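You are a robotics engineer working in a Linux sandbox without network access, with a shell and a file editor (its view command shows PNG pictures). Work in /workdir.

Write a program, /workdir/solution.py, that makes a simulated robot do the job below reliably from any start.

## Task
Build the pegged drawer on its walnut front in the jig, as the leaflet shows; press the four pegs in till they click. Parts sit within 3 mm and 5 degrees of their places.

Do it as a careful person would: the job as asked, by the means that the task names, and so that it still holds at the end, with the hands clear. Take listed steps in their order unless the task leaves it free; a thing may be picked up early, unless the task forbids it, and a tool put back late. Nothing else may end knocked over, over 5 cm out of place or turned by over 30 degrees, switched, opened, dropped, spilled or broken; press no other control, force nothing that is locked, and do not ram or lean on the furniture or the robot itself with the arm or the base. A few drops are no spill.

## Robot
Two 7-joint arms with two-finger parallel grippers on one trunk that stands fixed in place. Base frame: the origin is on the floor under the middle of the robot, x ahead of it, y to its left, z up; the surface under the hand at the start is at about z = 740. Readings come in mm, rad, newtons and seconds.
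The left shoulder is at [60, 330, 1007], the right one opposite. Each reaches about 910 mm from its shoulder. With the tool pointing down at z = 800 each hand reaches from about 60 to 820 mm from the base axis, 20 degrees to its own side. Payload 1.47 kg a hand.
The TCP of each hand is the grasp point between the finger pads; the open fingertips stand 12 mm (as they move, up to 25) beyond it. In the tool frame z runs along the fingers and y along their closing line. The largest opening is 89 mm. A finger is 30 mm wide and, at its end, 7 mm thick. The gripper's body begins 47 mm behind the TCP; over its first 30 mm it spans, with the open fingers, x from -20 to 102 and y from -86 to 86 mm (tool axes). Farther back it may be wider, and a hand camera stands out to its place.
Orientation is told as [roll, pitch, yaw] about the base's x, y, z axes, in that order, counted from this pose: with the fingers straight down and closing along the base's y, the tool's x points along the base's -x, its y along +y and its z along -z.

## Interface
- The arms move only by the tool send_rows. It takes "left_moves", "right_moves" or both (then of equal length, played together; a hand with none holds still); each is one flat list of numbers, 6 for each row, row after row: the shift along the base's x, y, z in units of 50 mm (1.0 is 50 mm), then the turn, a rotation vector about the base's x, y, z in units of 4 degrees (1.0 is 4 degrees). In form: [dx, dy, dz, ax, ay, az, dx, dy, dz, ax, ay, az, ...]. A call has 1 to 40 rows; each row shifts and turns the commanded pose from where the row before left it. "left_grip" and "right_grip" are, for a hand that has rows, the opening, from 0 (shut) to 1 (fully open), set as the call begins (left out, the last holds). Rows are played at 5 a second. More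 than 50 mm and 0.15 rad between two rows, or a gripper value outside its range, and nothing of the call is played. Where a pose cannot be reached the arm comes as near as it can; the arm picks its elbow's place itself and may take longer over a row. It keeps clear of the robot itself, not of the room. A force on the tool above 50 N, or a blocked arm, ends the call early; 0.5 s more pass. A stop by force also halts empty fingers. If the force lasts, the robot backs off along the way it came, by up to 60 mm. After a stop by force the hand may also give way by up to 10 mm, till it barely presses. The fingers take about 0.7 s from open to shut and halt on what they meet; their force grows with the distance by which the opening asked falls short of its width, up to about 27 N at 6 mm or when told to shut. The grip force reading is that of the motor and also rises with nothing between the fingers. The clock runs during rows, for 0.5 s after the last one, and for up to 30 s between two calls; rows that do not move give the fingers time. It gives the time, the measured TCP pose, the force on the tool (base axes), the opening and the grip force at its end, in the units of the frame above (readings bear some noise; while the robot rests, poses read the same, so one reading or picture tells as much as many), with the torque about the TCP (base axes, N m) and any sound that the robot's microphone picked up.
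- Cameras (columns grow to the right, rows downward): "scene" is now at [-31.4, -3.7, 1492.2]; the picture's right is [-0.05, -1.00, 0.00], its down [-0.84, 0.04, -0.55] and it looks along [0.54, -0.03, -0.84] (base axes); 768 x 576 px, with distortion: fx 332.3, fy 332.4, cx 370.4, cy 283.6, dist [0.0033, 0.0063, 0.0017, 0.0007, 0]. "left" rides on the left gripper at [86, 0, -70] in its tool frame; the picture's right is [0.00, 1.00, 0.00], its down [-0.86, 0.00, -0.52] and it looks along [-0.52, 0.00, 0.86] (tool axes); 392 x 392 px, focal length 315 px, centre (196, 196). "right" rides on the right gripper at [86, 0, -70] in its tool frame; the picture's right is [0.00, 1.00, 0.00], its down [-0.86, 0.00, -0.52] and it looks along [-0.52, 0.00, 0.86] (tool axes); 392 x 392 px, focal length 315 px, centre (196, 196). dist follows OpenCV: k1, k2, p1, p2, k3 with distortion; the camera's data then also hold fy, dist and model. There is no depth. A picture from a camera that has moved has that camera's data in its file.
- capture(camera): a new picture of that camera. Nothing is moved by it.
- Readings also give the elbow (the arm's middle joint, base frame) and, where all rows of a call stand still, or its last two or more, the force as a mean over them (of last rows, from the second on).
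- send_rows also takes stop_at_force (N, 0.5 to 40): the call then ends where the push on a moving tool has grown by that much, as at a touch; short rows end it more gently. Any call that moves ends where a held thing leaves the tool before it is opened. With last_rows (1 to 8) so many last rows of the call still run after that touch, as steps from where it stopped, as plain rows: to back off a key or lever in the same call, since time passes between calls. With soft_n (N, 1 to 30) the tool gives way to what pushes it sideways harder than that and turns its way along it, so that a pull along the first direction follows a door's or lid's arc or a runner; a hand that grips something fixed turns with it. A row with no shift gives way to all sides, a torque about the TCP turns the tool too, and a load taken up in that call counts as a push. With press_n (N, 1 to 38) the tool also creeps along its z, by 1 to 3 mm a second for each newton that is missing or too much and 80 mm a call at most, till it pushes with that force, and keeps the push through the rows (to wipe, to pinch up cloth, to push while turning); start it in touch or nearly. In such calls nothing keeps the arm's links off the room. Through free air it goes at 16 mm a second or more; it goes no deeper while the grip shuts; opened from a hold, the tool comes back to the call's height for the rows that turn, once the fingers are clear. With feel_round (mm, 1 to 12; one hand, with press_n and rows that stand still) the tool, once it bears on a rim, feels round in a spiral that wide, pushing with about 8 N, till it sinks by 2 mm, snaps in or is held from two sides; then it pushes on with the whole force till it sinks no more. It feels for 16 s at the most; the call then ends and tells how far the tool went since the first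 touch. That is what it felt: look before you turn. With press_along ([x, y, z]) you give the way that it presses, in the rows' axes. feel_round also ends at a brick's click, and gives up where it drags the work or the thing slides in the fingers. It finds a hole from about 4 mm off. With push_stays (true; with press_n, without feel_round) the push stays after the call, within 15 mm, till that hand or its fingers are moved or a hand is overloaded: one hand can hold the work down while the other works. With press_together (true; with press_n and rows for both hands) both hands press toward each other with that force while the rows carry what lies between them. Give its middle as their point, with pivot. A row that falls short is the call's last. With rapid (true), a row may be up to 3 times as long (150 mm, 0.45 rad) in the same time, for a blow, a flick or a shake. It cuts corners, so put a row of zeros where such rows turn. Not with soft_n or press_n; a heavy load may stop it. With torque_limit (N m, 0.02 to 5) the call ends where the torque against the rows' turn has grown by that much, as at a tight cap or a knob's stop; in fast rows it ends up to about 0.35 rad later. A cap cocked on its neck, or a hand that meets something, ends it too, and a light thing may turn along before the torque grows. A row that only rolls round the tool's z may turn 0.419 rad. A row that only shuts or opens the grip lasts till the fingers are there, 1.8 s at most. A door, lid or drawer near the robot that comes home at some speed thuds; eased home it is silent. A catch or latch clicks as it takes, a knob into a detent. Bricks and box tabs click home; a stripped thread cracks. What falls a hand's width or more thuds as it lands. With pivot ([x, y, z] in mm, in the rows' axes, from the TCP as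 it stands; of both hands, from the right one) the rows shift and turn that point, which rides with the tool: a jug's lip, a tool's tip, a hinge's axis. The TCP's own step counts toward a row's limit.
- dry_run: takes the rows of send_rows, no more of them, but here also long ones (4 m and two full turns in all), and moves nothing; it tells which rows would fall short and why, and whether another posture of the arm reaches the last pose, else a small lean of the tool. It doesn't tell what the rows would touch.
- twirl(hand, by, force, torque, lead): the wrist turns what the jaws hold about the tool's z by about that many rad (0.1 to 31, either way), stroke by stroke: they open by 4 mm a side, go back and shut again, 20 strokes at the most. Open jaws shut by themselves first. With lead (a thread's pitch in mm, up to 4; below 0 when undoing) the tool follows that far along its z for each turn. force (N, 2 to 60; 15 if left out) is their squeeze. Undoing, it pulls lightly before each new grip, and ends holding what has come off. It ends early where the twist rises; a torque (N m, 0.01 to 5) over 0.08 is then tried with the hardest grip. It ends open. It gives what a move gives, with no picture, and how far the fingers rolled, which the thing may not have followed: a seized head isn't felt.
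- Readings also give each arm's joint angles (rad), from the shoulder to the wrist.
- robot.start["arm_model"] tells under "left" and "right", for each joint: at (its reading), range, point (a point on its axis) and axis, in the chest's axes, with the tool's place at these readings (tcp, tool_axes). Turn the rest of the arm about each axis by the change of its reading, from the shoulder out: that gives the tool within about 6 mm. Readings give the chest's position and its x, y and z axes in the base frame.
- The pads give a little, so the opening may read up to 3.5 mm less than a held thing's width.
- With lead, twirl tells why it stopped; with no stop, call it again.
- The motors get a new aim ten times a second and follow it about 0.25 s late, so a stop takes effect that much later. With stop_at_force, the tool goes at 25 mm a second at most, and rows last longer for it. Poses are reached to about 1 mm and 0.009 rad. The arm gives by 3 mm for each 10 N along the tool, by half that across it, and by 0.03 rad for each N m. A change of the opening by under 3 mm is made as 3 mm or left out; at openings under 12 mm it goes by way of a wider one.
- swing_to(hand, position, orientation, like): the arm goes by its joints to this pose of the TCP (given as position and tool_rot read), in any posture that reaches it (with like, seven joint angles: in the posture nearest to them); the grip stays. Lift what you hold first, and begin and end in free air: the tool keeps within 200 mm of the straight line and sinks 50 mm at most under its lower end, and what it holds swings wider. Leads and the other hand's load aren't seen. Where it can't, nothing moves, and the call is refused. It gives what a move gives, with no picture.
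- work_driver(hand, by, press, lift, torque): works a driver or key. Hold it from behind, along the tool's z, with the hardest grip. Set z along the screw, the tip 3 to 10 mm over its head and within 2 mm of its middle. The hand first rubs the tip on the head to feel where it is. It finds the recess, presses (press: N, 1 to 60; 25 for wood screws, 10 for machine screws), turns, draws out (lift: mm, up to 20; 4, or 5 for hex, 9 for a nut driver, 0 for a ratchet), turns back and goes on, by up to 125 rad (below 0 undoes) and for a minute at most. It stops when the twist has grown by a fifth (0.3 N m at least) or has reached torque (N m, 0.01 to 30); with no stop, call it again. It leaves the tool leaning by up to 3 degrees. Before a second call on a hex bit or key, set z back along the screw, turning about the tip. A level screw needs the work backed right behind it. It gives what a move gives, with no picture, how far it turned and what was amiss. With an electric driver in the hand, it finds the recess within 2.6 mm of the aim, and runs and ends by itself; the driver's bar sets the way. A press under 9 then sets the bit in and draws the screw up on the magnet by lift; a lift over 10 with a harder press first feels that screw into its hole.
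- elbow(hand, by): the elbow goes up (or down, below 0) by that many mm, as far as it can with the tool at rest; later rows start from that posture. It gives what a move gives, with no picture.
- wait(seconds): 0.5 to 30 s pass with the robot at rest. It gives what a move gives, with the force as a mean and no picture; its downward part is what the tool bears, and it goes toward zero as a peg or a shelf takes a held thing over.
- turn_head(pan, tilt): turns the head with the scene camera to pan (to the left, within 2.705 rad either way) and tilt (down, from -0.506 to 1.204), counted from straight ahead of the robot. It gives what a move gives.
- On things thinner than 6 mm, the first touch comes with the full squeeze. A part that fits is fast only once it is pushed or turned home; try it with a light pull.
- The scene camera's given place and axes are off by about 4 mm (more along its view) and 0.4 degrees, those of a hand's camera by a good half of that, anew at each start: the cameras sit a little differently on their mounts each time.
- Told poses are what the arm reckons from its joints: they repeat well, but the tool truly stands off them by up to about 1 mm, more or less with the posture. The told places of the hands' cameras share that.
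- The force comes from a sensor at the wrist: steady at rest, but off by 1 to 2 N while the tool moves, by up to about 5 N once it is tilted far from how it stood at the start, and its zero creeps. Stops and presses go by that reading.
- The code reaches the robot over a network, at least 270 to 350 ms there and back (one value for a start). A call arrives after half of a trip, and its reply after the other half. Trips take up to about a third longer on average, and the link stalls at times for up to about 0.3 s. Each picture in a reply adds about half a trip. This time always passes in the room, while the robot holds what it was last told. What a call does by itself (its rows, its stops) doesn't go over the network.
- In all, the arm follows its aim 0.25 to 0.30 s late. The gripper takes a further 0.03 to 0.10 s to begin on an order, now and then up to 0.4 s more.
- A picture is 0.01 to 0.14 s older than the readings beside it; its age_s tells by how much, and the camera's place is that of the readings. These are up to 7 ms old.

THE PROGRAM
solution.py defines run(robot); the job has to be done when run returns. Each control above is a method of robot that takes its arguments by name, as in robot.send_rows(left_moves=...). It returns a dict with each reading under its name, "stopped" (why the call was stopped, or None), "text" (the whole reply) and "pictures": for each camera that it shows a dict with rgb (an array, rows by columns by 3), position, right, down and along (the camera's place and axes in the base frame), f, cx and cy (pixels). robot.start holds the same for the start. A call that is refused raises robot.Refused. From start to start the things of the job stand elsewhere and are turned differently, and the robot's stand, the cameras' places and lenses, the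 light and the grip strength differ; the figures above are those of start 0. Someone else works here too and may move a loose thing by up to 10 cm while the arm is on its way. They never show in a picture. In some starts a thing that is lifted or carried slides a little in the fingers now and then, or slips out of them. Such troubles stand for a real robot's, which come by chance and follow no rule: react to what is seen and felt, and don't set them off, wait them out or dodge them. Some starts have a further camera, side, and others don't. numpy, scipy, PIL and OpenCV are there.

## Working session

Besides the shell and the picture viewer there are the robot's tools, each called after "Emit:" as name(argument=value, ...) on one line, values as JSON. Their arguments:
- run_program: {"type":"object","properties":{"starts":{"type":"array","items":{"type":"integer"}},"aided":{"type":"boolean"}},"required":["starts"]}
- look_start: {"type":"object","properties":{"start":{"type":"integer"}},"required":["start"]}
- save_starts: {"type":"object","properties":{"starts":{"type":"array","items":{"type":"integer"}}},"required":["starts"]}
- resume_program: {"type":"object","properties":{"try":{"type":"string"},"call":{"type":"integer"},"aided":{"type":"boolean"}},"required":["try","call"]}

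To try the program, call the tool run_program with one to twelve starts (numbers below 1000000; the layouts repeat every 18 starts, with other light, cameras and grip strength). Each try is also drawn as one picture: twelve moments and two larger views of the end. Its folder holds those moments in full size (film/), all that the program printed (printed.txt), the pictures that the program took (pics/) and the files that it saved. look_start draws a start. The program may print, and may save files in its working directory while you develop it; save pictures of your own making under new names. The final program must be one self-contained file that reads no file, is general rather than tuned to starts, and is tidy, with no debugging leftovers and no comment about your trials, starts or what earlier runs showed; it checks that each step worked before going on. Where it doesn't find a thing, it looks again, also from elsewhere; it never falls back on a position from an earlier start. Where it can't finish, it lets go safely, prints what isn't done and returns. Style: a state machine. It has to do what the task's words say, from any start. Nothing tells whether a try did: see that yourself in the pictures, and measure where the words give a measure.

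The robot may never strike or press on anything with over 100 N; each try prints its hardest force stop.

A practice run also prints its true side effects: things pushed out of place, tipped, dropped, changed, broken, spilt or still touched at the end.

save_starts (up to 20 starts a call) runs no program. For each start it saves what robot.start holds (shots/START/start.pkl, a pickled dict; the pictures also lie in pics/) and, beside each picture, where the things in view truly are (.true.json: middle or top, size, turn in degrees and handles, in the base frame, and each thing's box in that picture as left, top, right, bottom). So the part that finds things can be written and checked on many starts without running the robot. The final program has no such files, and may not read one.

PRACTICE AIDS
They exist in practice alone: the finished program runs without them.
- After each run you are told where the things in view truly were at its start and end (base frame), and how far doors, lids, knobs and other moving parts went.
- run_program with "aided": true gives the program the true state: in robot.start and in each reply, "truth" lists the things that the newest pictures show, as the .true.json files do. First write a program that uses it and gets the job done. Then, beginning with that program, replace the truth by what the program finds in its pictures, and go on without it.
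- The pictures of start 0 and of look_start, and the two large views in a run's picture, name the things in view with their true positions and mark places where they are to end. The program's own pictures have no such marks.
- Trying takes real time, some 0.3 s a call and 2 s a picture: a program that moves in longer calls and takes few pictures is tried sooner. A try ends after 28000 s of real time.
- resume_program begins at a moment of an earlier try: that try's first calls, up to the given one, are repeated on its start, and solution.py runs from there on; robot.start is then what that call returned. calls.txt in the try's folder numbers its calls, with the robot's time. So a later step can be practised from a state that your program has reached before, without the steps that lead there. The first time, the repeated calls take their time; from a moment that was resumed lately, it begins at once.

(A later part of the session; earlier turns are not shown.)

```bash
cd /workdir && sed -n 476,570p src/f_job.py; cat src/g_run.py; cat src/e_cell.py
```

```text
    def seat(self):
        """The peg goes through the back, draws it into line with the side, and is pushed on till it holds there."""
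        arm, tip = self.arm, np.zeros(3)
        self.bring(self.rim, tip)
        self.enter(self.rim, tip, 4)
        for offset in DITHER[2:8]:
            socket = self.socket() @ Pose(np.append(np.multiply(offset, 0.7), 0))
            arm.send(arm.steps(arm.carrying(socket + 3 * Z)))
            arm.feel(arm.carrying(socket - 5 * Z), 5)
            if self.part.pose.p[2] > socket.p[2] - 3:
                arm.press(arm.grasp.p, (7, 11, 15), socket.p - 3.5 * Z)
            note('socket', self.part.pose.p - self.socket().p, self.socket().p - self.rim().p)
            if self.part.pose.p[2] < socket.p[2] - 2.5:
                return self.let_go()
        raise Trouble('the peg does not go into the side')

    def press(self):
        if not self.push(range(8, 39, 5)):
            raise Trouble('the peg does not click home')


class BottomFitting(Fitting):
    lift, approach = 45, 50
    spins = (0 * Z, 180 * Z, 180 * X, 180 * Y)
    holds, gap, heights = (0, 20, -20, 40, -40, 60, -60, 75, -75), 10, range(0, 161, 32)
    wobble = STANDING * (1, 1, 1, 0.3, 3, 1)
    proud = 2.5

    def __init__(self, cell):
        super().__init__(cell, cell.bottom)

    def place(self):
        return self.cell.front.pose @ Pose((29, 0, 83))

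    def slot(self, way):
        """The middle of a groove's mouth, as deep in as the bottom reaches."""
        return self.cell.sides[way].pose((24, -2 * way, 171))

    def rim(self):
        left, right = self.slot(1), self.slot(-1)
        return placed((left + right) / 2 + 89 * Z, heading(left - right) - 90)

    def places(self):
        return [self.rim(), self.rim() + (self.hover + 5) * Z, self.place() + 35 * Z]

    def partners(self):
        return [self.cell.front, *self.cell.sides.values(), self.cell.back]

    def find(self):
        self.find_in_stand(self.cell.bottom_stand, BOTTOM_SLOT)

    def sight(self):
        way = self.arm.other().way
        return [self.slot(way)], from_direction(raised_direction(135 * way, 40)), 200

    def seat(self):
        """One corner goes into its groove first, then the other; the bottom slides the last bit by itself."""
        arm, first = self.arm, self.arm.other().way

        def key(way):
            return np.array([0, way * 105.5, -89])

        def entry():
            pose = self.rim().turned(self.cell.front.pose.R @ (-first * 2.0, 0, 0))
            return pose + (self.slot(first) - first * 1.0 * self.cell.front.pose.R[:, 1] - pose(key(first)))

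        self.bring(entry, key(first))
        self.enter(entry, key(first), 4, (0.3, 0))
        for offset in DITHER:
            shift = 0.3 * offset[0] * self.cell.front.pose.R[:, 0]
            touched = arm.feel(arm.carrying(self.rim() + shift - 7 * Z), 4)
            self.measure(key(-first))
            miss = self.part.pose(key(-first)) - self.slot(-first)
            note('second corner', touched, miss, self.part.pose(key(first)) - self.slot(first))
            if miss[2] < -5:
                break
            arm.line(arm.carrying(entry() - 4 * Z), 3)
        else:
            raise Trouble('the bottom does not go into the second groove')
        arm.feel(arm.carrying(self.place() + 28 * Z), 6, 4)
        self.measure(np.zeros(3))
        if self.part.pose.p[2] > self.place().p[2] + 50:
            raise Trouble('the bottom sticks in the grooves')
        self.let_go()

    def press(self):
        if not self.push((6, 11)):
            raise Trouble('the bottom does not go all the way down')


# ---------------------------------------------------------------- the state machine

class State(enum.Enum):
    SURVEY = enum.auto()    # find the fixtures and calibrate the cameras
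    CHOOSE = enum.auto()    # pick the leaflet's next step
    FIND = enum.auto()      # measure where its part is
    SHIFT = enum.auto()     # lay a part that lies awkwardly down elsewhere, or push it there
    TAKE = enum.auto()
    SEAT = enum.auto()
    PRESS = enum.auto()
    CHECK = enum.auto()
    RECOVER = enum.auto()   # get clear after a trouble and decide where to go on
    FINISH = enum.auto()    # let go, park the arms and report
    END = enum.auto()


class Job:
    """Each state is a method that does its step and names the next state."""

    PATIENCE = 7    # setbacks with one part before giving up

    def __init__(self, robot):
        self.cell = cell = Cell(robot)
        holes = itertools.product(PEG_ROWS, (-1, 1))
        self.fittings = [SideFitting(cell, -1), SideFitting(cell, 1), BackFitting(cell),
                         *(PegFitting(cell, peg, way, row) for peg, (row, way) in zip(cell.pegs, holes)), BottomFitting(cell)]
        self.fitting = self.fittings[0]
        self.failed = None

    def run(self):
        state = State.SURVEY
        while state is not State.END:
            try:
                state = getattr(self, state.name.lower())()
            except (Trouble, self.cell.robot.Refused) as trouble:
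                print(f'{state.name.lower()}: {trouble}')
                note('TROUBLE', trouble)
                self.fitting.setbacks += 1
                self.failed = self.failed if state is State.RECOVER else state
                state = State.RECOVER
            if state in (State.RECOVER, State.SHIFT) and self.fitting.setbacks > self.PATIENCE:
                state = State.FINISH

    def survey(self):
        cell = self.cell
        cell.survey()
        cell.calibrate()
        cell.align_head()
        cell.view_stand(cell.bottom_stand)
        cell.locate(cell.back)
        return State.CHOOSE

    def choose(self):
        for self.fitting in self.fittings:
            if not self.fitting.done:
                return State.FIND
        return State.FINISH

    def find(self):
        if self.fitting.found_in_place():
            return State.PRESS
        self.fitting.find()
        return State.TAKE if self.fitting.plan() else State.SHIFT

    def shift(self):
        fitting = self.fitting
        target = fitting.plan_shift()
        if target:
            fitting.take()
            fitting.put_down(target)
        else:
            fitting.nudge()
        fitting.setbacks += 1
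        return State.FIND

    def take(self):
        self.fitting.watcher = None
        self.fitting.watch()
        self.fitting.take()
        return State.SEAT

    def seat(self):
        self.fitting.seat()
        return State.PRESS

    def press(self):
        self.fitting.press()
        return State.CHECK

    def check(self):
        fitting = self.fitting
        if not fitting.sits():
            raise Trouble(f'the {fitting.part.name} does not sit right')
        fitting.done, fitting.part.rest = True, fitting.part.pose
        return State.CHOOSE

    def recover(self):
        """Lift the hand clear. A held part is tried again, or now and then put back to be gripped anew."""
        fitting, arm = self.fitting, self.fitting.arm
        if self.failed is State.SURVEY:
            return State.SURVEY
        if arm and arm.pose().p[2] < 1000:
            arm.feel(arm.aim + 20 * Z, 10, 4)
        if arm and arm.load:
            if self.failed is not State.SHIFT and fitting.setbacks % 3:
                return State.SEAT
            fitting.put_down(fitting.origin)
        return State.FIND

    def finish(self):
        for arm in self.cell.arms:
            try:
                if arm.load:
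                    self.fitting.put_down(self.fitting.origin)
                arm.park()
            except (Trouble, self.cell.robot.Refused) as trouble:
                print(f'finish: {trouble}')
        missing = [fitting.part.name for fitting in self.fittings if not fitting.done]
        print(f'Not done: {", ".join(missing)}.' if missing else 'The drawer is built.')
        return State.END


def run(robot):
    Job(robot).run()


# ---------------------------------------------------------------- what is on the table

# How far a body may be off along and about its axes, by how it is supported.
FIXED = np.array([0.01, 0.01, 0.01, 0.001, 0.001, 0.001])
LYING = np.array([3, 3, 0.7, 0.2, 0.2, 2])
STANDING = np.array([1, 1, 0.5, 1, 0.6, 0.7])
HELD = np.array([3, 1, 3, 0.4, 2.5, 0.4])


def from_direction(wanted):
    """A viewpoint cost that prefers the camera in that direction from its target."""
    return lambda pose, direction: angle_between(direction, wanted) / 15


class Cell:
    """The robot and what is known of the things before it. A body whose pose is None has not been found."""

    def __init__(self, robot):
        self.robot, self.reading = robot, robot.start
        self.arms = [Arm(self, 'left'), Arm(self, 'right')]
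        self.head_mount = self.extent = None
        self.table = Body('table', Block((-500, 1500, -1200, 1200, TABLE - 100, TABLE)), Pose())
        self.columns = [Body('arm base', Block((-85, 85, -85, 85, -270, 0)), Pose(arm.chain.shoulder)) for arm in self.arms]
        self.front = Body('front', FRONT)
        self.sides = {way: Body(f'{name} side', SIDES[way]) for way, name in ((1, 'left'), (-1, 'right'))}
        self.back, self.bottom = Body('back', BACK), Body('bottom', BOTTOM)
        self.pegs = [Body('peg', PEG) for _ in range(4)]
        self.side_stand, self.bottom_stand = Body('side stand', SIDE_STAND), Body('bottom stand', BOTTOM_STAND)
        self.rack, self.leaflet = Body('rack', RACK), Body('leaflet', LEAFLET)
        self.haze = []      # room that the arms keep out of while a part in it is not yet measured

    def parts(self):
        return [*self.sides.values(), self.back, self.bottom, *self.pegs]

    def jig(self):
        return [Body('jig', shape, self.front.pose @ Pose(-30 * Z)) for shape in (JIG, *JIG_BARS)]

    def bodies(self):
        bodies = [self.table, *self.columns, self.front, self.side_stand, self.bottom_stand, self.rack, self.leaflet, *self.parts()]
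        if self.front.pose:
            bodies += self.jig()
        if self.extent is not None:
            bodies.append(Body('rail', RAIL, Pose((self.extent[1, 0], self.extent[:, 1].mean(), TABLE))))
        if self.leaflet.pose:
            bodies.append(Body('prop', LEAFLET_PROP, self.leaflet.pose @ LEAFLET_LEAN.inverse()))
        return [body for body in bodies if body.pose]

    def things(self, but=()):
        """The bodies that stand on the table."""
        return [body for body in self.bodies() if body is not self.table and body not in but]

    def nearest_arms(self, point):
        return sorted(self.arms, key=lambda arm: norm(point - arm.chain.shoulder))

    def head_view(self, pan=0.0, tilt=0.98):
        """A picture of the head camera, with both arms out of its way."""
        for arm in self.arms:
            arm.park()
        if norm(np.subtract(self.reading['head pan, tilt'], (pan, tilt))) > 0.02:
            self.reading = self.robot.turn_head(pan=pan, tilt=tilt)
        picture = self.robot.capture(camera='scene')['pictures']['scene']
        note('picture', 'scene', picture, self)
        return View(picture, self.head_mount, [body for arm in self.arms for body in arm.bodies()])

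    def hand_view(self, target, distance, direction, arm=None, marks=None):
        """A picture of the target from about that direction, by the given or else the nearer hand."""
        for arm in [arm] if arm else self.nearest_arms(target):
            if norm((arm.other().pose().p - target)[:2]) < 350:
                arm.other().park()
            try:
                pose = arm.viewpoint(target, distance, from_direction(direction), marks=marks)
            except Trouble:
                continue
            arm.travel(pose, OPEN)
            return arm.look()
        raise Trouble('neither hand can get a view')

    def look_round(self, target, distance):
        """Pictures of the target by both hands, each from its own side."""
        views = []
        for arm in self.arms:
            try:
                arm.travel(arm.viewpoint(target, distance, from_direction(raised_direction(130 * arm.way, 45))), OPEN)
                views.append(arm.look())
            except Trouble:
                arm.park()
        return views

    def on_table(self, points, margin=0):
        return ((points[:, :2] > self.extent[0] + margin) & (points[:, :2] < self.extent[1] - margin)).all()

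    def refit(self, views, body, slack, yaw_slack=4.0, play=LYING, riders=()):
        """Fit a body that has at most shifted and turned on its support; tells how well the pictures agree."""
        others = self.things()
        step = max(norm(view.pose.p - body.middle()) for view in views) / 250
        yaw_step = np.degrees(step / body.size() * 2.5)
        centre = body.middle()
        search(views, [body, *riders], others, Pose(centre), {0: (slack, step), 1: (slack, step), 5: (yaw_slack, yaw_step)})
        foot = np.append(body.middle()[:2], body.corners()[:, 2].min())
        adjust(views, {body: (Pose(foot, self.front.pose.R), play)}, others, (3, 2, 1.5, 1.5))
        share, count = agreement(views, body, others)
        note('fitted', self, views)
        note('refit', body.name, body.pose, share, count)
        return share if count >= 15 else 0.0

    def credible(self, views, part, least=0.45):
        """Whether the pictures show the part's colour, and that share of its edges, where it is thought to be."""
        others = self.things([part])
        (share, count), (own, other) = agreement(views, part, others), colouring(views, part, others)
        note('credible', part.name, share, count, own, other)
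        coloured = own > 0.25 and other < 0.3 if part.shape is PEG else own > 0.5 and other < 0.12
        return count >= 15 and share > least and coloured

    def refit_lying(self, views, part, slack):
        play = LYING * (1, 1, 1, 1, 1, 250 / part.size())
        self.refit(views, part, slack, 140 * slack / part.size(), play)
        search(views, [part], self.things(), part.pose, {part.long_axis(): (part.size() / 3.5, 1)}, np.full(6, 0.0005))
        return self.refit(views, part, 1, 140 / part.size(), play)

    def view_stand(self, stand):
        """A close picture of a fixture, which is fitted again with the parts that stand in it."""
        height, distance, elevation = {self.side_stand: (112, 270, 55), self.bottom_stand: (115, 320, 45), self.rack: (30, 200, 60)}[stand]
        view = self.hand_view(stand.pose(height * Z), distance, raised_direction(180, elevation))
        before = stand.pose
        riders = [(part, before.inverse() @ part.pose) for part in self.parts()
                  if part.pose and part.upright() and stand.distance(part.pose((0, 0, part.shape.low[2] + 5))) < 0]
        if self.refit([view], stand, 18, play=LYING * (1, 1, 0.1, 0.1, 0.1, 1), riders=[part for part, _ in riders]) < 0.45:
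            stand.pose = before
        for part, place in riders:
            part.pose = stand.pose @ place
        return view

    def views_of_table(self, near):
        """A picture of the head camera, then close ones of the whole table, first where the head does not see it."""
        view = self.head_view()
        yield view
        unseen = grid(self.extent[0] + 20, self.extent[1] - 20, 25)
        unseen = unseen[np.all([body.distance(unseen) > 3 for body in self.things()], axis=0)]
        worth = np.where(view.shows(unseen + 5 * Z, self.things()), 0.1, 1) / (150 + norm(unseen - near)) ** 2
        neighbours = norm(unseen[:, None] - unseen) < 150
        for _ in range(16):
            if not worth.any():
                return
            patch = neighbours[(neighbours @ worth).argmax()] & (worth > 0)
            middle = np.average(unseen[patch], 0, worth[patch])
            try:
                view = self.hand_view(middle, 380, Z, marks=unseen[patch] + 5 * Z)
            except Trouble:
                worth[patch] = 0
                continue
            worth[view.shows(unseen + 5 * Z, self.things()) | (norm(unseen - middle) < 40)] = 0
            yield view

    def strays(self, view, part):
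        """What the view shows of the part's colour on the table that no known thing accounts for."""
        mat = Block((*(self.extent + [[12], [-12]]).T.ravel(), TABLE - 1, TABLE), colour='mat')
        return Strays(view, part.shape.colour, [Body('mat', mat, Pose()), *self.things([part])])

    def fit_loose(self, views, part):
        """Fit a part that is roughly known, whichever way round it lies; tells whether the fit is to be trusted."""
        others, size, fits = self.things([part]), part.size(), []
        on_table = part.pose.near(rested(part), size / 12 + 5, 12 + 400 / size)
        for pose, free in itertools.product(flips(part), [False] * on_table + [True] * (len(views) > 1)):
            part.pose = pose
            if free:
                frame, slew = Pose(part.middle(), pose.R), np.where(np.arange(3) == part.long_axis(), 6, 400 / size)
                search(views, [part], others, frame, {axis: (4, 1) for axis in range(3)})
                adjust(views, {part: (frame, np.append((3, 3, 3), slew))}, others, (5, 4, 3, 2, 1.5, 1.5))
            else:
                part.pose = rested(part)
                self.refit_lying(views, part, size / 40 + 4)
            if self.credible(views, part, 0.55 if part.shape is PEG else 0.62):
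                fits.append((support(views, part, others) * (0.9 if free else 1), part.pose))
        note('lies', part.name, [round(fit[0]) for fit in fits])
        if fits:
            part.pose = max(fits, key=lambda fit: fit[0])[1]
            note('fitted', self, views)
            note('lies', part.pose)
        return bool(fits)

    def examine(self, part, strays, point):
        """Look from several sides at what may be the part, till it is clear how it lies; tells whether it is."""
        seen, size = [strays], part.size()
        for azimuth, elevation in ((180, 90), (120, 50), (240, 50), (0, 60)):
            self.haze = [Body('haze', Block((-size / 2, size / 2) * 2 + (-size, size * 0.75)), Pose(point))]
            part.pose = None
            try:
                view = self.hand_view(point, 170 + 0.6 * size, raised_direction(azimuth, elevation))
            except Trouble:
                continue
            finally:
                self.haze = []
            seen.append(self.strays(view, part))
            if len(seen) == 2 and view.shows(point[None] + 5 * Z, self.things()) and not len(seen[1].toward(point, size + 40)):
                break
            part.pose = cover(seen, part.shape, point, self.bodies())
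            point = part.middle()
            if self.fit_loose([strays.view for strays in seen[1:]], part):
                return True
        part.pose = None
        return False

    def locate(self, part):
        """Find a part that lies loose, on the table or on other things."""
        near, part.pose, ruled_out = (part.pose or self.front.pose).p, None, []
        for view in self.views_of_table(near):
            strays = self.strays(view, part)
            for point in strays.blobs(part.shape)[:3]:
                if all(norm(point - other) > part.size() / 3 for other in ruled_out):
                    note('blob', part.name, point)
                    if self.examine(part, strays, point):
                        return
                    ruled_out.append(point)
        raise Trouble(f'cannot find the {part.name}')

    def survey(self):
        """Find the jig, the stands with their parts, the rack and the leaflet with the head camera."""
        found = {}
        for pan, tilt in ((0, 0.98), (0.4, 1.05), (-0.4, 1.05)):
            view = self.head_view(pan, tilt)
            self.extent = table_extent(view) if self.extent is None else self.extent
            for name in LOOKS:
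                if name not in found:
                    known = [Body(other, shape, pose @ place) for other, pose in found.items() for shape, place, _ in LOOKS[other]]
                    yaws, step = (span(30, 6), 12) if name == 'leaflet' else (span(15, 5), 5)
                    pose, score = spot(view, LOOKS[name], yaws, grid(*self.extent, step), known)
                    note('spot', name, pose, score)
                    if score > 0.6:
                        found[name] = pose
            if len(found) == 5:
                break
        missing = {'jig', 'bottom stand', 'side stand', 'rack'} - set(found)
        if missing:
            raise Trouble(f'cannot find the {" or the ".join(sorted(missing))}')
        self.front.pose = found['jig'] @ Pose(30 * Z)
        self.side_stand.pose, self.bottom_stand.pose, self.rack.pose = found['side stand'], found['bottom stand'], found['rack']
        self.bottom.pose = self.bottom_stand.pose @ BOTTOM_SLOT
        for way, side in self.sides.items():
            side.pose = self.side_stand.pose @ SIDE_SLOTS[way]
        if 'leaflet' in found:
            self.leaflet.pose = found['leaflet'] @ LEAFLET_LEAN
            self.refit([view], self.leaflet, 70, 10)

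    def calibrate(self):
        """Measure the front with each hand from several sides; that also shows how the hands' cameras sit."""
        rough, poses, pictures = self.front.pose, [], []
        for arm in self.arms:
            views, azimuth = [], heading(rough.p - arm.chain.shoulder)
            for yaw, slant in zip(azimuth + arm.way * np.array([50, 140, 220, 300]), (30, 5, 40, 5)):
                def cost(pose, direction):
                    return abs(wrap(tilt_and_yaw(pose)[1] - yaw)) / 20 + abs(angle_between(direction, Z) - slant) / 10
                arm.travel(arm.viewpoint(self.front.pose.p, 250, cost), OPEN)
                views.append(arm.look())
            arm.mount = arm.mount @ calibrate(views, self.front, self.things([self.front]))
            share, _ = agreement(views, self.front, self.things())
            note('calibrated', arm.name, self.front.pose, arm.mount, share)
            if share < 0.65:
                arm.mount, self.front.pose = Pose(), rough
                raise Trouble(f'the {arm.name} camera does not show the front clearly')
            poses.append(self.front.pose)
            pictures.append(views)
            arm.park()
        middle = poses[0].blend(poses[1], 0.5)
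        self.front.pose = placed(middle.p, heading(middle.R[:, 0]))
        for arm, views in zip(self.arms, pictures):
            arm.mount = arm.mount @ adjust(views, {self.front: (self.front.pose, FIXED)}, self.things(), mount_play=MOUNT_PLAY)

    def align_head(self):
        """Find from the measured jig how the head camera sits, and correct what was found with it."""
        self.head_mount = None
        view = self.head_view()
        told, seen = view.pose, [Body('front', FRONT, self.front.pose), *self.jig()]
        search([view], seen, [], self.front.pose, {0: (26, 1.3), 1: (26, 1.3)})
        error = self.front.pose.p - seen[0].pose.p
        view.place(told + error)
        adjust([view], {body: (body.pose, FIXED) for body in [self.front, *self.jig()]}, (), (2, 1.5, 1.5), MOUNT_PLAY)
        self.head_mount = told.inverse() @ view.pose
        note('head', self.head_mount)
        self.extent = table_extent(view)
        for body in (self.side_stand, self.bottom_stand, self.rack, self.leaflet, *self.parts()):
            body.pose = body.pose and body.pose + error

    def measure(self, arm, partners, watcher, focus, slid):
        """Fit the held part and the parts that it is to join, in the pictures of its hand and of the watching one.

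        Where the part may have slid in the fingers, or is not seen where it was, it is searched for first.
        """
        part, tool, others, size = arm.load, arm.pose(), self.things(), arm.load.size()
        views = [arm.look()] + ([watcher.look()] if watcher else [])
        for body in partners:
            body.pose = body.rest or body.pose
        freedom = {body: (body.pose, FIXED if body is self.front else STANDING * 0.6) for body in partners}
        grip, closing = tool @ Pose(15 * Z), tool.R[:, 1]
        upright = Pose(grip.p, np.array([unit(np.cross(closing, Z)), closing, unit(Z - closing[2] * closing)]).T)
        far = {0: (size / 2.5, 2), 2: (size / 4, 2), 4: (1200 / size + 9, 180 / size)}
        near = {0: (max(5, size / 20), 1), 2: (size / 11, 1), 4: (600 / size + 3, 100 / size)}
        fine = {0: (2, 0.5), 2: (4, 0.5)}

        def fit(drop, searches):
            part.pose = tool @ arm.grasp - drop * Z
            for ranges in searches:
                search(views, [part], others, upright, ranges, np.array([0.006, 0, 0.002, 0, 0.003, 0]) * (ranges is near))
                adjust(views, {part: (grip, HELD), **freedom}, others, (3, 2, 1.5, 1.5), focus=focus)
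            return support(views, part, others) - abs(drop) / 8, part.pose

        for searches in ([{}], [near, fine], [far, near, fine])[slid:]:
            if near in searches:
                adjust(views, freedom, others, (4, 3, 2))
            drops = (0, 4, 8, 12, -4) if part.shape is PEG and near in searches else (0,)
            _, part.pose = max((fit(drop, searches) for drop in drops), key=lambda result: result[0])
            if len(drops) > 1:
                adjust(views, {part: (grip, HELD), **freedom}, others, (1.5, 1.5), focus=focus)
            note('fitted', self, views)
            note('measure', part.name, part.pose, len(searches), 'in hand moved', (tool @ arm.grasp).inverse() @ part.pose)
            if self.credible(views, part):
                return arm.hold(part)
        part.pose = tool @ arm.grasp
        raise Trouble(f'cannot see how the {part.name} sits in the fingers')
```

```bash
cd /workdir && cat src/d_arm.py
```

```text
# ---------------------------------------------------------------- the arms

DOWN = np.diag([-1.0, 1.0, -1.0])
OPEN = 89.0
BEND, SIDEWAYS_GIVE = 0.18, 0.6     # about how far the fingertips go sideways for each newton along and across the tool


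class Dropped(Trouble):
    """The held part has left the fingers."""


def tool_at(point, yaw, tilt=(0, 0, 0)):
    """The tool pointing down with that yaw, then tilted by a rotation vector."""
    return Pose(point, turn(tilt) @ turn(yaw * Z) @ DOWN)


def tilt_and_yaw(pose):
    tilt = turn_between(-Z, pose.R[:, 2])
    return tilt, heading(turn(-tilt) @ -pose.R[:, 0])


def eased(length):
    """Shares of a move that starts and ends gently, with no step longer than 1 / length."""
    count = int(np.ceil(max(1.0, 1.57 * length if length > 1 else 1.0)))
    return (1 - np.cos(np.pi * np.arange(1, count + 1) / count)) / 2


@functools.lru_cache
def gripper_points(width):
    """Points that cover the gripper in the tool frame: close together on the fingers, a little outside the rest."""
    boxes = np.reshape(gripper_boxes(width), (-1, 3, 2)).transpose(0, 2, 1)
    return np.vstack([lattice(low, high, 8) if low[2] > -30 else lattice(low - 4, high + 4, 15) for low, high in boxes])


def clearance(points, bodies, radius=0.0):
    """The least distance from the points, or from balls about them, to the bodies."""
    return min((body.distance(points) - radius).min() for body in bodies)


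class Chain:
    """The kinematics of an arm."""

    def __init__(self, model, chest):
        self.rest = np.array(model['at'])
        self.limits = np.array(model['range'])
        self.points = chest(model['point'])
        self.axes = unit(np.array(model['axis']) @ chest.R.T)
        self.tool = chest @ Pose(model['tcp'], Rotation.from_matrix(np.array(model['tool_axes']).T).as_matrix())
        self.shoulder = self.points[0]
        self.length = norm(self.points[3] - self.shoulder) + norm(self.points[5] - self.points[3])

    def forward(self, joints):
        """The tool's pose and the joints' points and axes."""
        turns = Rotation.from_rotvec(self.axes * (joints - self.rest)[:, None]).as_matrix()
        R, p = np.eye(3), np.zeros(3)
        points, axes = np.empty((7, 3)), np.empty((7, 3))
        for i in range(7):
            points[i], axes[i] = R @ self.points[i] + p, R @ self.axes[i]
            R = R @ turns[i]
            p = points[i] - R @ self.points[i]
        return Pose(p, R) @ self.tool, points, axes

    def spare(self, goal):
        """Roughly how much farther the arm could stretch at this pose."""
        along = goal.R[:, 2]
        way = goal.p - 247 * along - self.shoulder
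        return self.length - np.hypot(way @ along, norm(np.cross(way, along)) - 76)

    def solve(self, goal, joints=None):
        """Joint angles for the pose, near the given ones or else with the elbow up; None if out of reach."""
        fresh = joints is None
        if self.spare(goal) < (8 if fresh else 0):
            return None
        if fresh:
            azimuth = np.radians(heading(goal.p - 247 * goal.R[:, 2] - self.shoulder))
            joints = np.array([azimuth * self.axes[0, 2], 0, 0, 1.5, 0, 1.4, 0])
            here = self.forward(joints)[0]
            joints[6] = np.radians(wrap(tilt_and_yaw(goal)[1] - tilt_and_yaw(here)[1])) * self.axes[6] @ -self.tool.R[:, 2]
        ease = np.array([1, 1, 0.15, 1, 1, 1, 1])
        for _ in range(25):
            pose, points, axes = self.forward(joints)
            shift, rotation = pose.way_to(goal)
            miss = np.concatenate([shift, 200 * np.radians(rotation)])
            if norm(miss) < 1:
                break
            slope = np.vstack([np.cross(axes, pose.p - points).T, 200 * axes.T])
            change = ease * (slope.T @ np.linalg.solve(slope * ease @ slope.T + 100 * np.eye(6), miss))
            joints = joints + change / max(1, abs(change).max() / 0.5)
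        else:
            return None
        if fresh:
            joints[6] = np.radians(wrap(np.degrees(joints[6])))
        within = (joints > self.limits[:, 0] + 0.08) & (joints < self.limits[:, 1] - 0.08)
        return joints if within.all() and joints[5] > 0.15 else None

    def strain(self, pose):
        """A cost for a pose that bends the arm to near its limits."""
        joints = self.solve(pose)
        if joints is None:
            return np.inf
        return 25 / self.spare(pose) + 3 * (abs(joints) - (9, 9, 0.5, 2.5, 1.2, 2.4, 2.5)).clip(0).sum() + 3 * max(0, 0.5 - joints[5])

    def links(self, joints):
        """The centres and radii of balls that cover the arm from the elbow to the gripper."""
        pose, points, _ = self.forward(joints)
        centres = np.vstack([np.linspace(points[3], points[5], 8), pose(np.outer((-180, -225, -270), Z))])
        return centres, np.array([60] * 8 + [48] * 3)


class Arm:
    """One arm with its gripper, its camera and the part that it holds."""

    def __init__(self, cell, name):
        self.cell, self.name = cell, name
        start = cell.reading
        self.chain = Chain(start['arm_model'][name], Pose(start['chest position'], np.array(start['chest axes']).T))
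        self.way = 1 if name == 'left' else -1
        self.home = tool_at(self.chain.shoulder + (90, 380 * self.way, 100), -100 * self.way)
        self.aim = self.pose()
        self.mount = Pose()
        self.view = View(start['pictures'][name])
        self.camera = self.aim.inverse() @ self.view.pose
        self.load = self.grasp = self.load_width = None
        self.yielding = False

    def read(self, key):
        return self.cell.reading[f'{self.name}_{key}']

    def pose(self):
        return Pose(self.read('position'), Rotation.from_euler('xyz', self.read('tool_rot')).as_matrix() @ DOWN)

    def joints(self):
        return np.array(self.read('joint angles'))

    def other(self):
        return self.cell.arms[self.cell.arms[0] is self]

    def hull(self, pose=None, width=None):
        """The gripper as bodies, the camera's housing last."""
        pose = pose or self.pose()
        return [Body(self.name, Block(box), pose) for box in gripper_boxes(self.read('width') if width is None else width)]

    def bodies(self, pose=None, width=None):
        """The gripper and the arm as bodies, as they stand or as they would stand at a pose."""
        joints = self.joints() if pose is None else self.chain.solve(pose)
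        centres, radii = self.chain.links(joints)
        upper = np.linspace(self.chain.shoulder, centres[0], 5)
        balls = zip([*centres, *upper], [*radii, *[75] * 5])
        return self.hull(pose, width) + [Body(self.name, Block(np.tile((-0.85 * r, 0.85 * r), 3)), Pose(c)) for c, r in balls]

    def obstacles(self):
        """All that this arm must not touch: the things on the table and the other arm."""
        return [body for body in self.cell.bodies() if body is not self.load] + self.cell.haze + self.other().bodies()

    def room(self, pose, width, obstacles, joints=None):
        """The clearance of the gripper and arm at a pose; negative if it is out of reach."""
        joints = self.chain.solve(pose, joints)
        if joints is None:
            return -100.0
        centres, radii = self.chain.links(joints)
        return min(clearance(pose(gripper_points(width)), obstacles), clearance(centres, obstacles, radii) + 10)

    def rows(self, poses):
        """The rows that lead along the poses, rounded as the robot rounds them, and the pose at their end."""
        aim, rows = self.aim, []
        for pose in poses:
            shift, rotation = aim.way_to(pose)
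            shift, rotation = np.round(shift, 1), np.degrees(np.round(np.radians(rotation), 3))
            rows += [float(value) for value in (*shift / 50, *rotation / 4)]
            aim = aim.turned(rotation) + shift
        return {f'{self.name}_moves': rows}, aim

    def send(self, poses, width=None, **options):
        """Play the poses as rows; tells whether the call was stopped."""
        if width is not None:
            options[f'{self.name}_grip'] = float(np.clip(width / OPEN, 0, 1))
        for first in range(0, len(poses), 40):
            rows, end = self.rows(poses[first:first + 40])
            self.cell.reading = self.cell.robot.send_rows(**rows, **options)
            stopped = self.cell.reading['stopped']
            self.aim = self.pose() if stopped else end
            if stopped:
                break
        note('send', self, stopped)
        if self.load is not None:
            self.load.pose = self.pose() @ self.grasp
            if self.read('width') < self.load_width - 2.5 or 'left the tool' in (stopped or ''):
                part, self.load = self.load, None
                raise Dropped(f'the {part.name} slipped out of the fingers')
        return bool(stopped)

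    def carrying(self, pose):
        """The tool pose that gives the load this pose."""
        return pose @ self.grasp.inverse()

    def open(self, width):
        self.load = None
        self.send([self.aim] * 2, width)

    def shut(self):
        """Shut the fingers and tell the opening at which they halt."""
        self.send([self.aim] * 3, 0)
        self.load_width = self.read('width')
        return self.load_width

    def hold(self, part):
        self.load, self.grasp = part, self.pose().inverse() @ part.pose

    def straight(self, goal, step):
        shift, rotation = self.aim.way_to(goal)
        return [self.aim.blend(goal, share) for share in eased(max(norm(shift) / step, norm(rotation) / min(step / 2, 7)))]

    def arrive(self, goal):
        """Check that the tool has come to the goal, and make up for a small miss."""
        if not self.pose().near(goal, 2, 0.8):
            self.aim = self.pose()
            if not self.aim.near(goal, 15, 6) or self.send(self.straight(goal, 5)) or not self.pose().near(goal, 3, 1.5):
                self.aim = self.pose()
                raise Trouble(f'the {self.name} hand did not reach its place')

    def line(self, goal, step=15, width=None):
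        """Go straight to the goal through free air."""
        if self.send(self.straight(goal, step), width):
            raise Trouble(f'the {self.name} hand was stopped on its way')
        self.arrive(goal)

    def settle(self, goal):
        """Come down onto a near goal in free air. The arm ignores tiny steps, so the last ones are large."""
        self.send(self.straight(goal + 5 * Z, 5) + [goal + 5 * Z, goal + 2.5 * Z, goal])
        self.aim = self.aim.blend(self.pose(), 0.35)

    def steps(self, goal, step=2.5):
        """Poses at even steps to the goal."""
        shift, rotation = self.aim.way_to(goal)
        count = max(1, int(max(norm(shift) / step, norm(rotation))))
        return [self.aim.blend(goal, (k + 1) / count) for k in range(count)]

    def feel(self, goal, force, step=2.5):
        """Go straight to the goal at a crawl; tells whether something was touched on the way."""
        return self.send(self.steps(goal, step), stop_at_force=force)

    def feel_round(self, radius, force):
        """Press down and feel in a spiral for a hole."""
        self.send([self.aim] * 2, press_n=force, press_along=[0, 0, -1], feel_round=radius)
        note('felt', self.cell.reading['stopped'])
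        self.aim = self.pose()

    def press(self, contact, forces, goal):
        """Press a point of the tool down toward the goal, with each force in turn, till a snap is heard or it is there.

        Tells whether it snapped. The arm bends outward under the load; each stage steers against that,
        so as not to drag the work along.
        """
        start, unloaded = self.pose()(contact), np.array(self.read('wrist_force'))
        aside, guess = (goal - start) * (1, 1, 0), BEND * level(heading(start - self.chain.shoulder))
        aside *= norm(aside) > 1.5
        bend, steered = guess, np.zeros(3)

        def stage(force):
            nonlocal bend, steered
            self.send([self.aim + share * (aside - bend * force - steered) for share in (0.3, 0.6, 0.85, 1, 1)],
                      press_n=float(force), press_along=[0, 0, -1])
            steered, load = aside - bend * force, self.read('wrist_force') - unloaded
            drift = (self.pose()(contact) - start - steered - SIDEWAYS_GIVE * load) * (1, 1, 0)
            bend = (drift * load[2] + guess * 25) / (load[2] ** 2 + 25)
            note('press', force, self.pose()(contact) - start, load, bend, self.pose()(contact)[2] - goal[2], self.cell.reading.get('heard'))
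            return self.cell.reading.get('heard') is not None

        for force in forces:
            snapped = stage(force)
            if snapped or self.pose()(contact)[2] < goal[2]:
                break
        for force in np.arange(force - 8, 2, -8):
            stage(force)
        stage(2)
        return snapped

    def leg(self, a, b, winding, curved, step):
        """Poses from a to b; winding adds whole turns of yaw, and a curved leg goes round the shoulder."""
        (tilt_a, yaw_a), (tilt_b, yaw_b) = tilt_and_yaw(a), tilt_and_yaw(b)
        yaw = wrap(yaw_b - yaw_a) + 360 * winding
        out_a, out_b = a.p - self.chain.shoulder, b.p - self.chain.shoulder
        swing = wrap(heading(out_b) - heading(out_a)) if curved else 0.0
        out_b = turn(-swing * Z) @ out_b
        length = norm(out_b - out_a) + np.radians(abs(swing)) * max(norm(out_a), norm(out_b))
        return [tool_at(self.chain.shoulder + turn(share * swing * Z) @ (out_a + share * (out_b - out_a)),
                        yaw_a + share * yaw, tilt_a + share * (tilt_b - tilt_a))
                for share in eased(max(length / step, (abs(yaw) + norm(tilt_b - tilt_a)) / 8))]

    def raised(self, pose, height):
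        """The pose lifted to that height and drawn toward the shoulder as far as the reach demands."""
        pose = pose + max(0.0, height - pose.p[2]) * Z
        for _ in range(30):
            if self.chain.spare(pose) < 15:
                pose = pose - 10 * level(heading(pose.p - self.chain.shoulder))
        return pose

    def clear(self, postures, poses, surface, margins):
        """Whether the tool's surface points and the links keep the two margins that each body has."""
        centres, radii = (np.concatenate(part) for part in zip(*map(self.chain.links, postures)))
        trail = np.array([pose(surface) for pose in poses])
        trail = np.concatenate([trail, (trail[1:] + trail[:-1]) / 2])
        middles, size = trail.mean(1), norm(surface - surface.mean(0)).max()
        return all(clearance(centres, [body], radii) >= link_margin
                   and body.distance(trail[body.distance(middles) < size + margin]).min(initial=np.inf) >= margin
                   for body, (margin, link_margin) in margins.items())

    def passable(self, joints, poses, surface, margins):
        """Whether the arm can follow the poses from that posture on and touches nothing on the way."""
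        postures = [joints]
        for pose in poses:
            postures.append(self.chain.solve(pose, postures[-1]))
            if postures[-1] is None or abs(postures[-1] - postures[-2]).max() > 0.6:
                return False
        return self.clear(postures, poses, surface, margins)

    def surface(self, width=None):
        """Points on the gripper and on what it holds, in the tool frame."""
        points = gripper_points(self.read('width') if width is None else width)
        if self.load is None:
            return points
        return np.vstack([points, self.grasp(self.load.shape.skin(12))])

    def way_out(self, pose, joints, surface, margins):
        """The nearest pose beside the given one by way of which the tool gets up into the open."""
        for reach, way in [(0, 0), *itertools.product((25, 50, 90, 140), range(0, 360, 30))]:
            aside = pose + reach * raised_direction(way, 15)
            poses = self.leg(pose, aside, 0, False, 20) + self.leg(aside, self.raised(aside, 1040), 0, False, 30)
            if self.passable(joints, poses, surface, margins):
                return aside
        return pose

    def detours(self, start, goal, ways_out):
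        """Lists of poses to pass between start and goal: none, over the top, out sideways and over, then at random."""
        top = max(start.p[2], goal.p[2])
        heights = [top, top + 40] + [height for height in (980, 1040, 1100, 1170) if height > top + 60]
        yield []
        for height in heights:
            yield [self.raised(start, height), self.raised(goal, height)]
        first, last = ways_out
        for height in heights:
            yield [first, self.raised(first, height), self.raised(last, height), last]
        chance = np.random.default_rng(0)
        for _ in range(30):
            via = start.blend(goal, chance.random()).turned(chance.normal(0, (12, 12, 40))) + chance.normal((0, 0, 60), 70)
            first, last = (chance.choice([pose @ Pose(-reach * Z), pose + reach * Z])
                           for pose, reach in zip((start, goal), chance.uniform(0, 120, 2)))
            yield [first, self.raised(via, TABLE + 100), last]

    def margins(self, ends, surface, share):
        """For each obstacle, the margins of the tool and of the links on a way between two (pose, posture) ends."""
        margins = {}
        for body in self.obstacles():
            tool, links = zip(*((clearance(pose(surface), [body]), clearance(centres, [body], radii))
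                                for pose, joints in ends for centres, radii in [self.chain.links(joints)]))
            margin = min(10 if self.load is None else 18, tool[0] - 1.5, max(tool[1] - 1.5, -3))
            margins[body] = min(margin, share * margin) - 2 * (1 - share), min(0, links[0] - 10, max(links[1] - 10, -20))
        return margins

    def routes(self, start, goal, surface):
        """Paths from start to goal that keep clear of everything, the simplest and the widest first."""
        posture = self.chain.solve(goal)
        ends = (start, self.joints()), (goal, self.joints() if posture is None else posture)
        if clearance(goal(surface), self.other().bodies()) < 10:
            return
        for share in (1, 0.5):
            margins = self.margins(ends, surface, share)
            for vias in self.detours(start, goal, (self.way_out(*end, surface, margins) for end in ends)):
                marks, main = [start, *vias, goal], len(vias) // 2
                for curved, winding in itertools.product((False, True), (0, 1, -1)) if len(vias) != 3 else [(False, 0)]:
                    poses = [pose for k, (a, b) in enumerate(zip(marks, marks[1:])) if k == main or not a.near(b, 0.1, 0.1)
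                             for pose in self.leg(a, b, winding * (k == main), curved and k == main, 40 if self.load is None else 22)]
                    if self.passable(self.joints(), [start] + poses, surface, margins):
                        yield poses

    def glide(self, goal, width=None):
        """Go to the goal by rows, along a clear path that the robot confirms to be in reach."""
        if not self.pose().near(self.aim, 2, 0.8):
            self.aim = self.pose()
        for poses in itertools.islice(self.routes(self.aim, goal, self.surface(width)), 4):
            rows, _ = self.rows(poses[::-(len(poses) // 40 + 1)][::-1])
            if 'fall short' not in self.cell.robot.dry_run(**rows)['text']:
                if self.send(poses, width):
                    raise Trouble(f'the {self.name} hand was stopped on its way')
                return self.arrive(goal)
            note('dry run refused', self.name)
        if self.other().make_way():
            return self.glide(goal, width)
        note('stuck', self, goal)
        raise Trouble(f'the {self.name} hand has no clear way')

    def aloft(self, pose, joints):
        """A pose above the given one from which the arm can swing over everything on the table, and its posture."""
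        (tilt, yaw), obstacles = tilt_and_yaw(pose), self.obstacles()
        for aside, twist in itertools.product((0, 70, 140), (0, 25, -25, 50, -50, 80, -80)):
            above = self.raised(tool_at(pose.p + aside * self.way * Y, yaw + twist, tilt * min(1, 30 / max(norm(tilt), 1))), 1070)
            posture = self.chain.solve(above, joints)
            if posture is not None and abs(posture[6]) < 2.75 and self.room(above, self.read('width'), obstacles, joints) > 16:
                return above, posture
        return pose, joints

    def swing(self, goal, joints):
        """Go by the joints to a pose and posture, if the way is clear; tells whether it was."""
        postures = np.linspace(self.joints(), joints, 30)
        if not self.clear(postures, [self.chain.forward(q)[0] for q in postures], self.surface(), dict.fromkeys(self.obstacles(), (15, 0))):
            return False
        try:
            self.cell.reading = self.cell.robot.swing_to(
                hand=self.name, position=goal.p.tolist(), like=joints.tolist(),
                orientation=Rotation.from_matrix(goal.R @ DOWN).as_euler('xyz').tolist())
        except self.cell.robot.Refused:
            return False
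        self.aim = self.pose()
        note('swing', self, self.cell.reading['stopped'])
        return True

    def travel(self, goal, width=None):
        """Go to the goal by a clear way. Rows let the elbow sag, so an empty hand swings over long distances."""
        joints = self.chain.solve(goal)
        if joints is None:
            raise Trouble(f'the place is out of the {self.name} hand\'s reach')
        far = (abs(joints - self.joints()) > (0.45, 9, 0.45, 9, 1.2, 9, 2.2)).any() and not self.pose().near(goal, 100, 45)
        if far and self.load is None:
            if self.pose().p[2] < 1060:
                self.glide(self.aloft(self.pose(), self.joints())[0])
            if not self.swing(*self.aloft(goal, joints)) and self.other().make_way():
                self.swing(*self.aloft(goal, joints))
        if width is not None or not self.pose().near(goal, 2, 1):
            self.glide(goal, width)
        sag = self.chain.forward(joints)[1][3, 2] - self.chain.forward(self.joints())[1][3, 2]
        if sag > 6 and abs(self.joints()[2] - joints[2]) > 0.45:
            self.cell.reading = self.cell.robot.elbow(hand=self.name, by=float(sag))
            note('swing', self, 'elbow %.0f' % sag)
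            self.arrive(goal)

    def park(self):
        self.yielding = True
        try:
            self.travel(self.home)
        finally:
            self.yielding = False

    def make_way(self):
        """Park an idle hand for the sake of the other one; tells whether it moved."""
        if self.load or self.yielding or self.pose().near(self.home, 5, 5):
            return False
        note('makes way', self.name)
        self.park()
        return True

    def sight(self, pose, marks, screens):
        """The share of the marks that the camera sees from a tool pose, with the fingers open."""
        camera = pose @ self.camera
        local = camera.local(marks)
        framed = abs(local[:, :2]).max(1) < 0.56 * local[:, 2]
        return np.sum(in_sight(marks[framed], camera.p, screens + self.hull(pose, OPEN)[:-2])) / len(marks)

    def viewpoint(self, target, distance, cost, avoid=(), marks=None):
        """The tool pose of least cost(pose, direction to the camera) from which the camera sees the marks about a target.

        It keeps clear of the bodies in avoid too.
        """
        obstacles = self.obstacles() + list(avoid)
        marks = np.array([target] if marks is None else marks)
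        screens = [body for body in obstacles if body.distance(target) > -1 and body.name != 'path']
        tilts = [np.zeros(3)] + [size * level(way) for size in (15, 30, 45, 60, 72) for way in range(0, 360, 30)]
        options = []
        for tilt, yaw, farther in itertools.product(tilts, range(0, 360, 20), (1, 1.2, 1.5, 1.9)):
            pose = tool_at((0, 0, 0), yaw, tilt)
            pose = pose + (target - (pose @ self.camera)(np.array((0, -0.1, 1)) * distance * farther))
            if self.chain.spare(pose) > 12:
                options.append((cost(pose, unit(pose(self.camera.p) - target)) + norm(tilt) / 45 + 4 * (farther - 1), pose))
        best, least = None, np.inf
        for price, pose in sorted(options, key=lambda option: option[0])[:1500]:
            if price < least:
                price += self.chain.strain(pose)
            if price < least:
                share = self.sight(pose, marks, screens)
                price += 4 * (1 - share)
                if share >= 0.4 and price < least and self.room(pose, OPEN, obstacles) > 20:
                    best, least = pose, price
        if best is None:
            raise Trouble(f'the {self.name} hand cannot get a view')
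        return best

    def look(self):
        picture = self.cell.robot.capture(camera=self.name)['pictures'][self.name]
        note('picture', self.name, picture, self.cell)
        last, self.view = self.view, View(picture, self.mount, self.hull()[:-1] + self.other().bodies())
        if last and last.told.near(self.view.told, 70, 8):
            self.view.place(self.view.told, last.slack)
        return self.view
```

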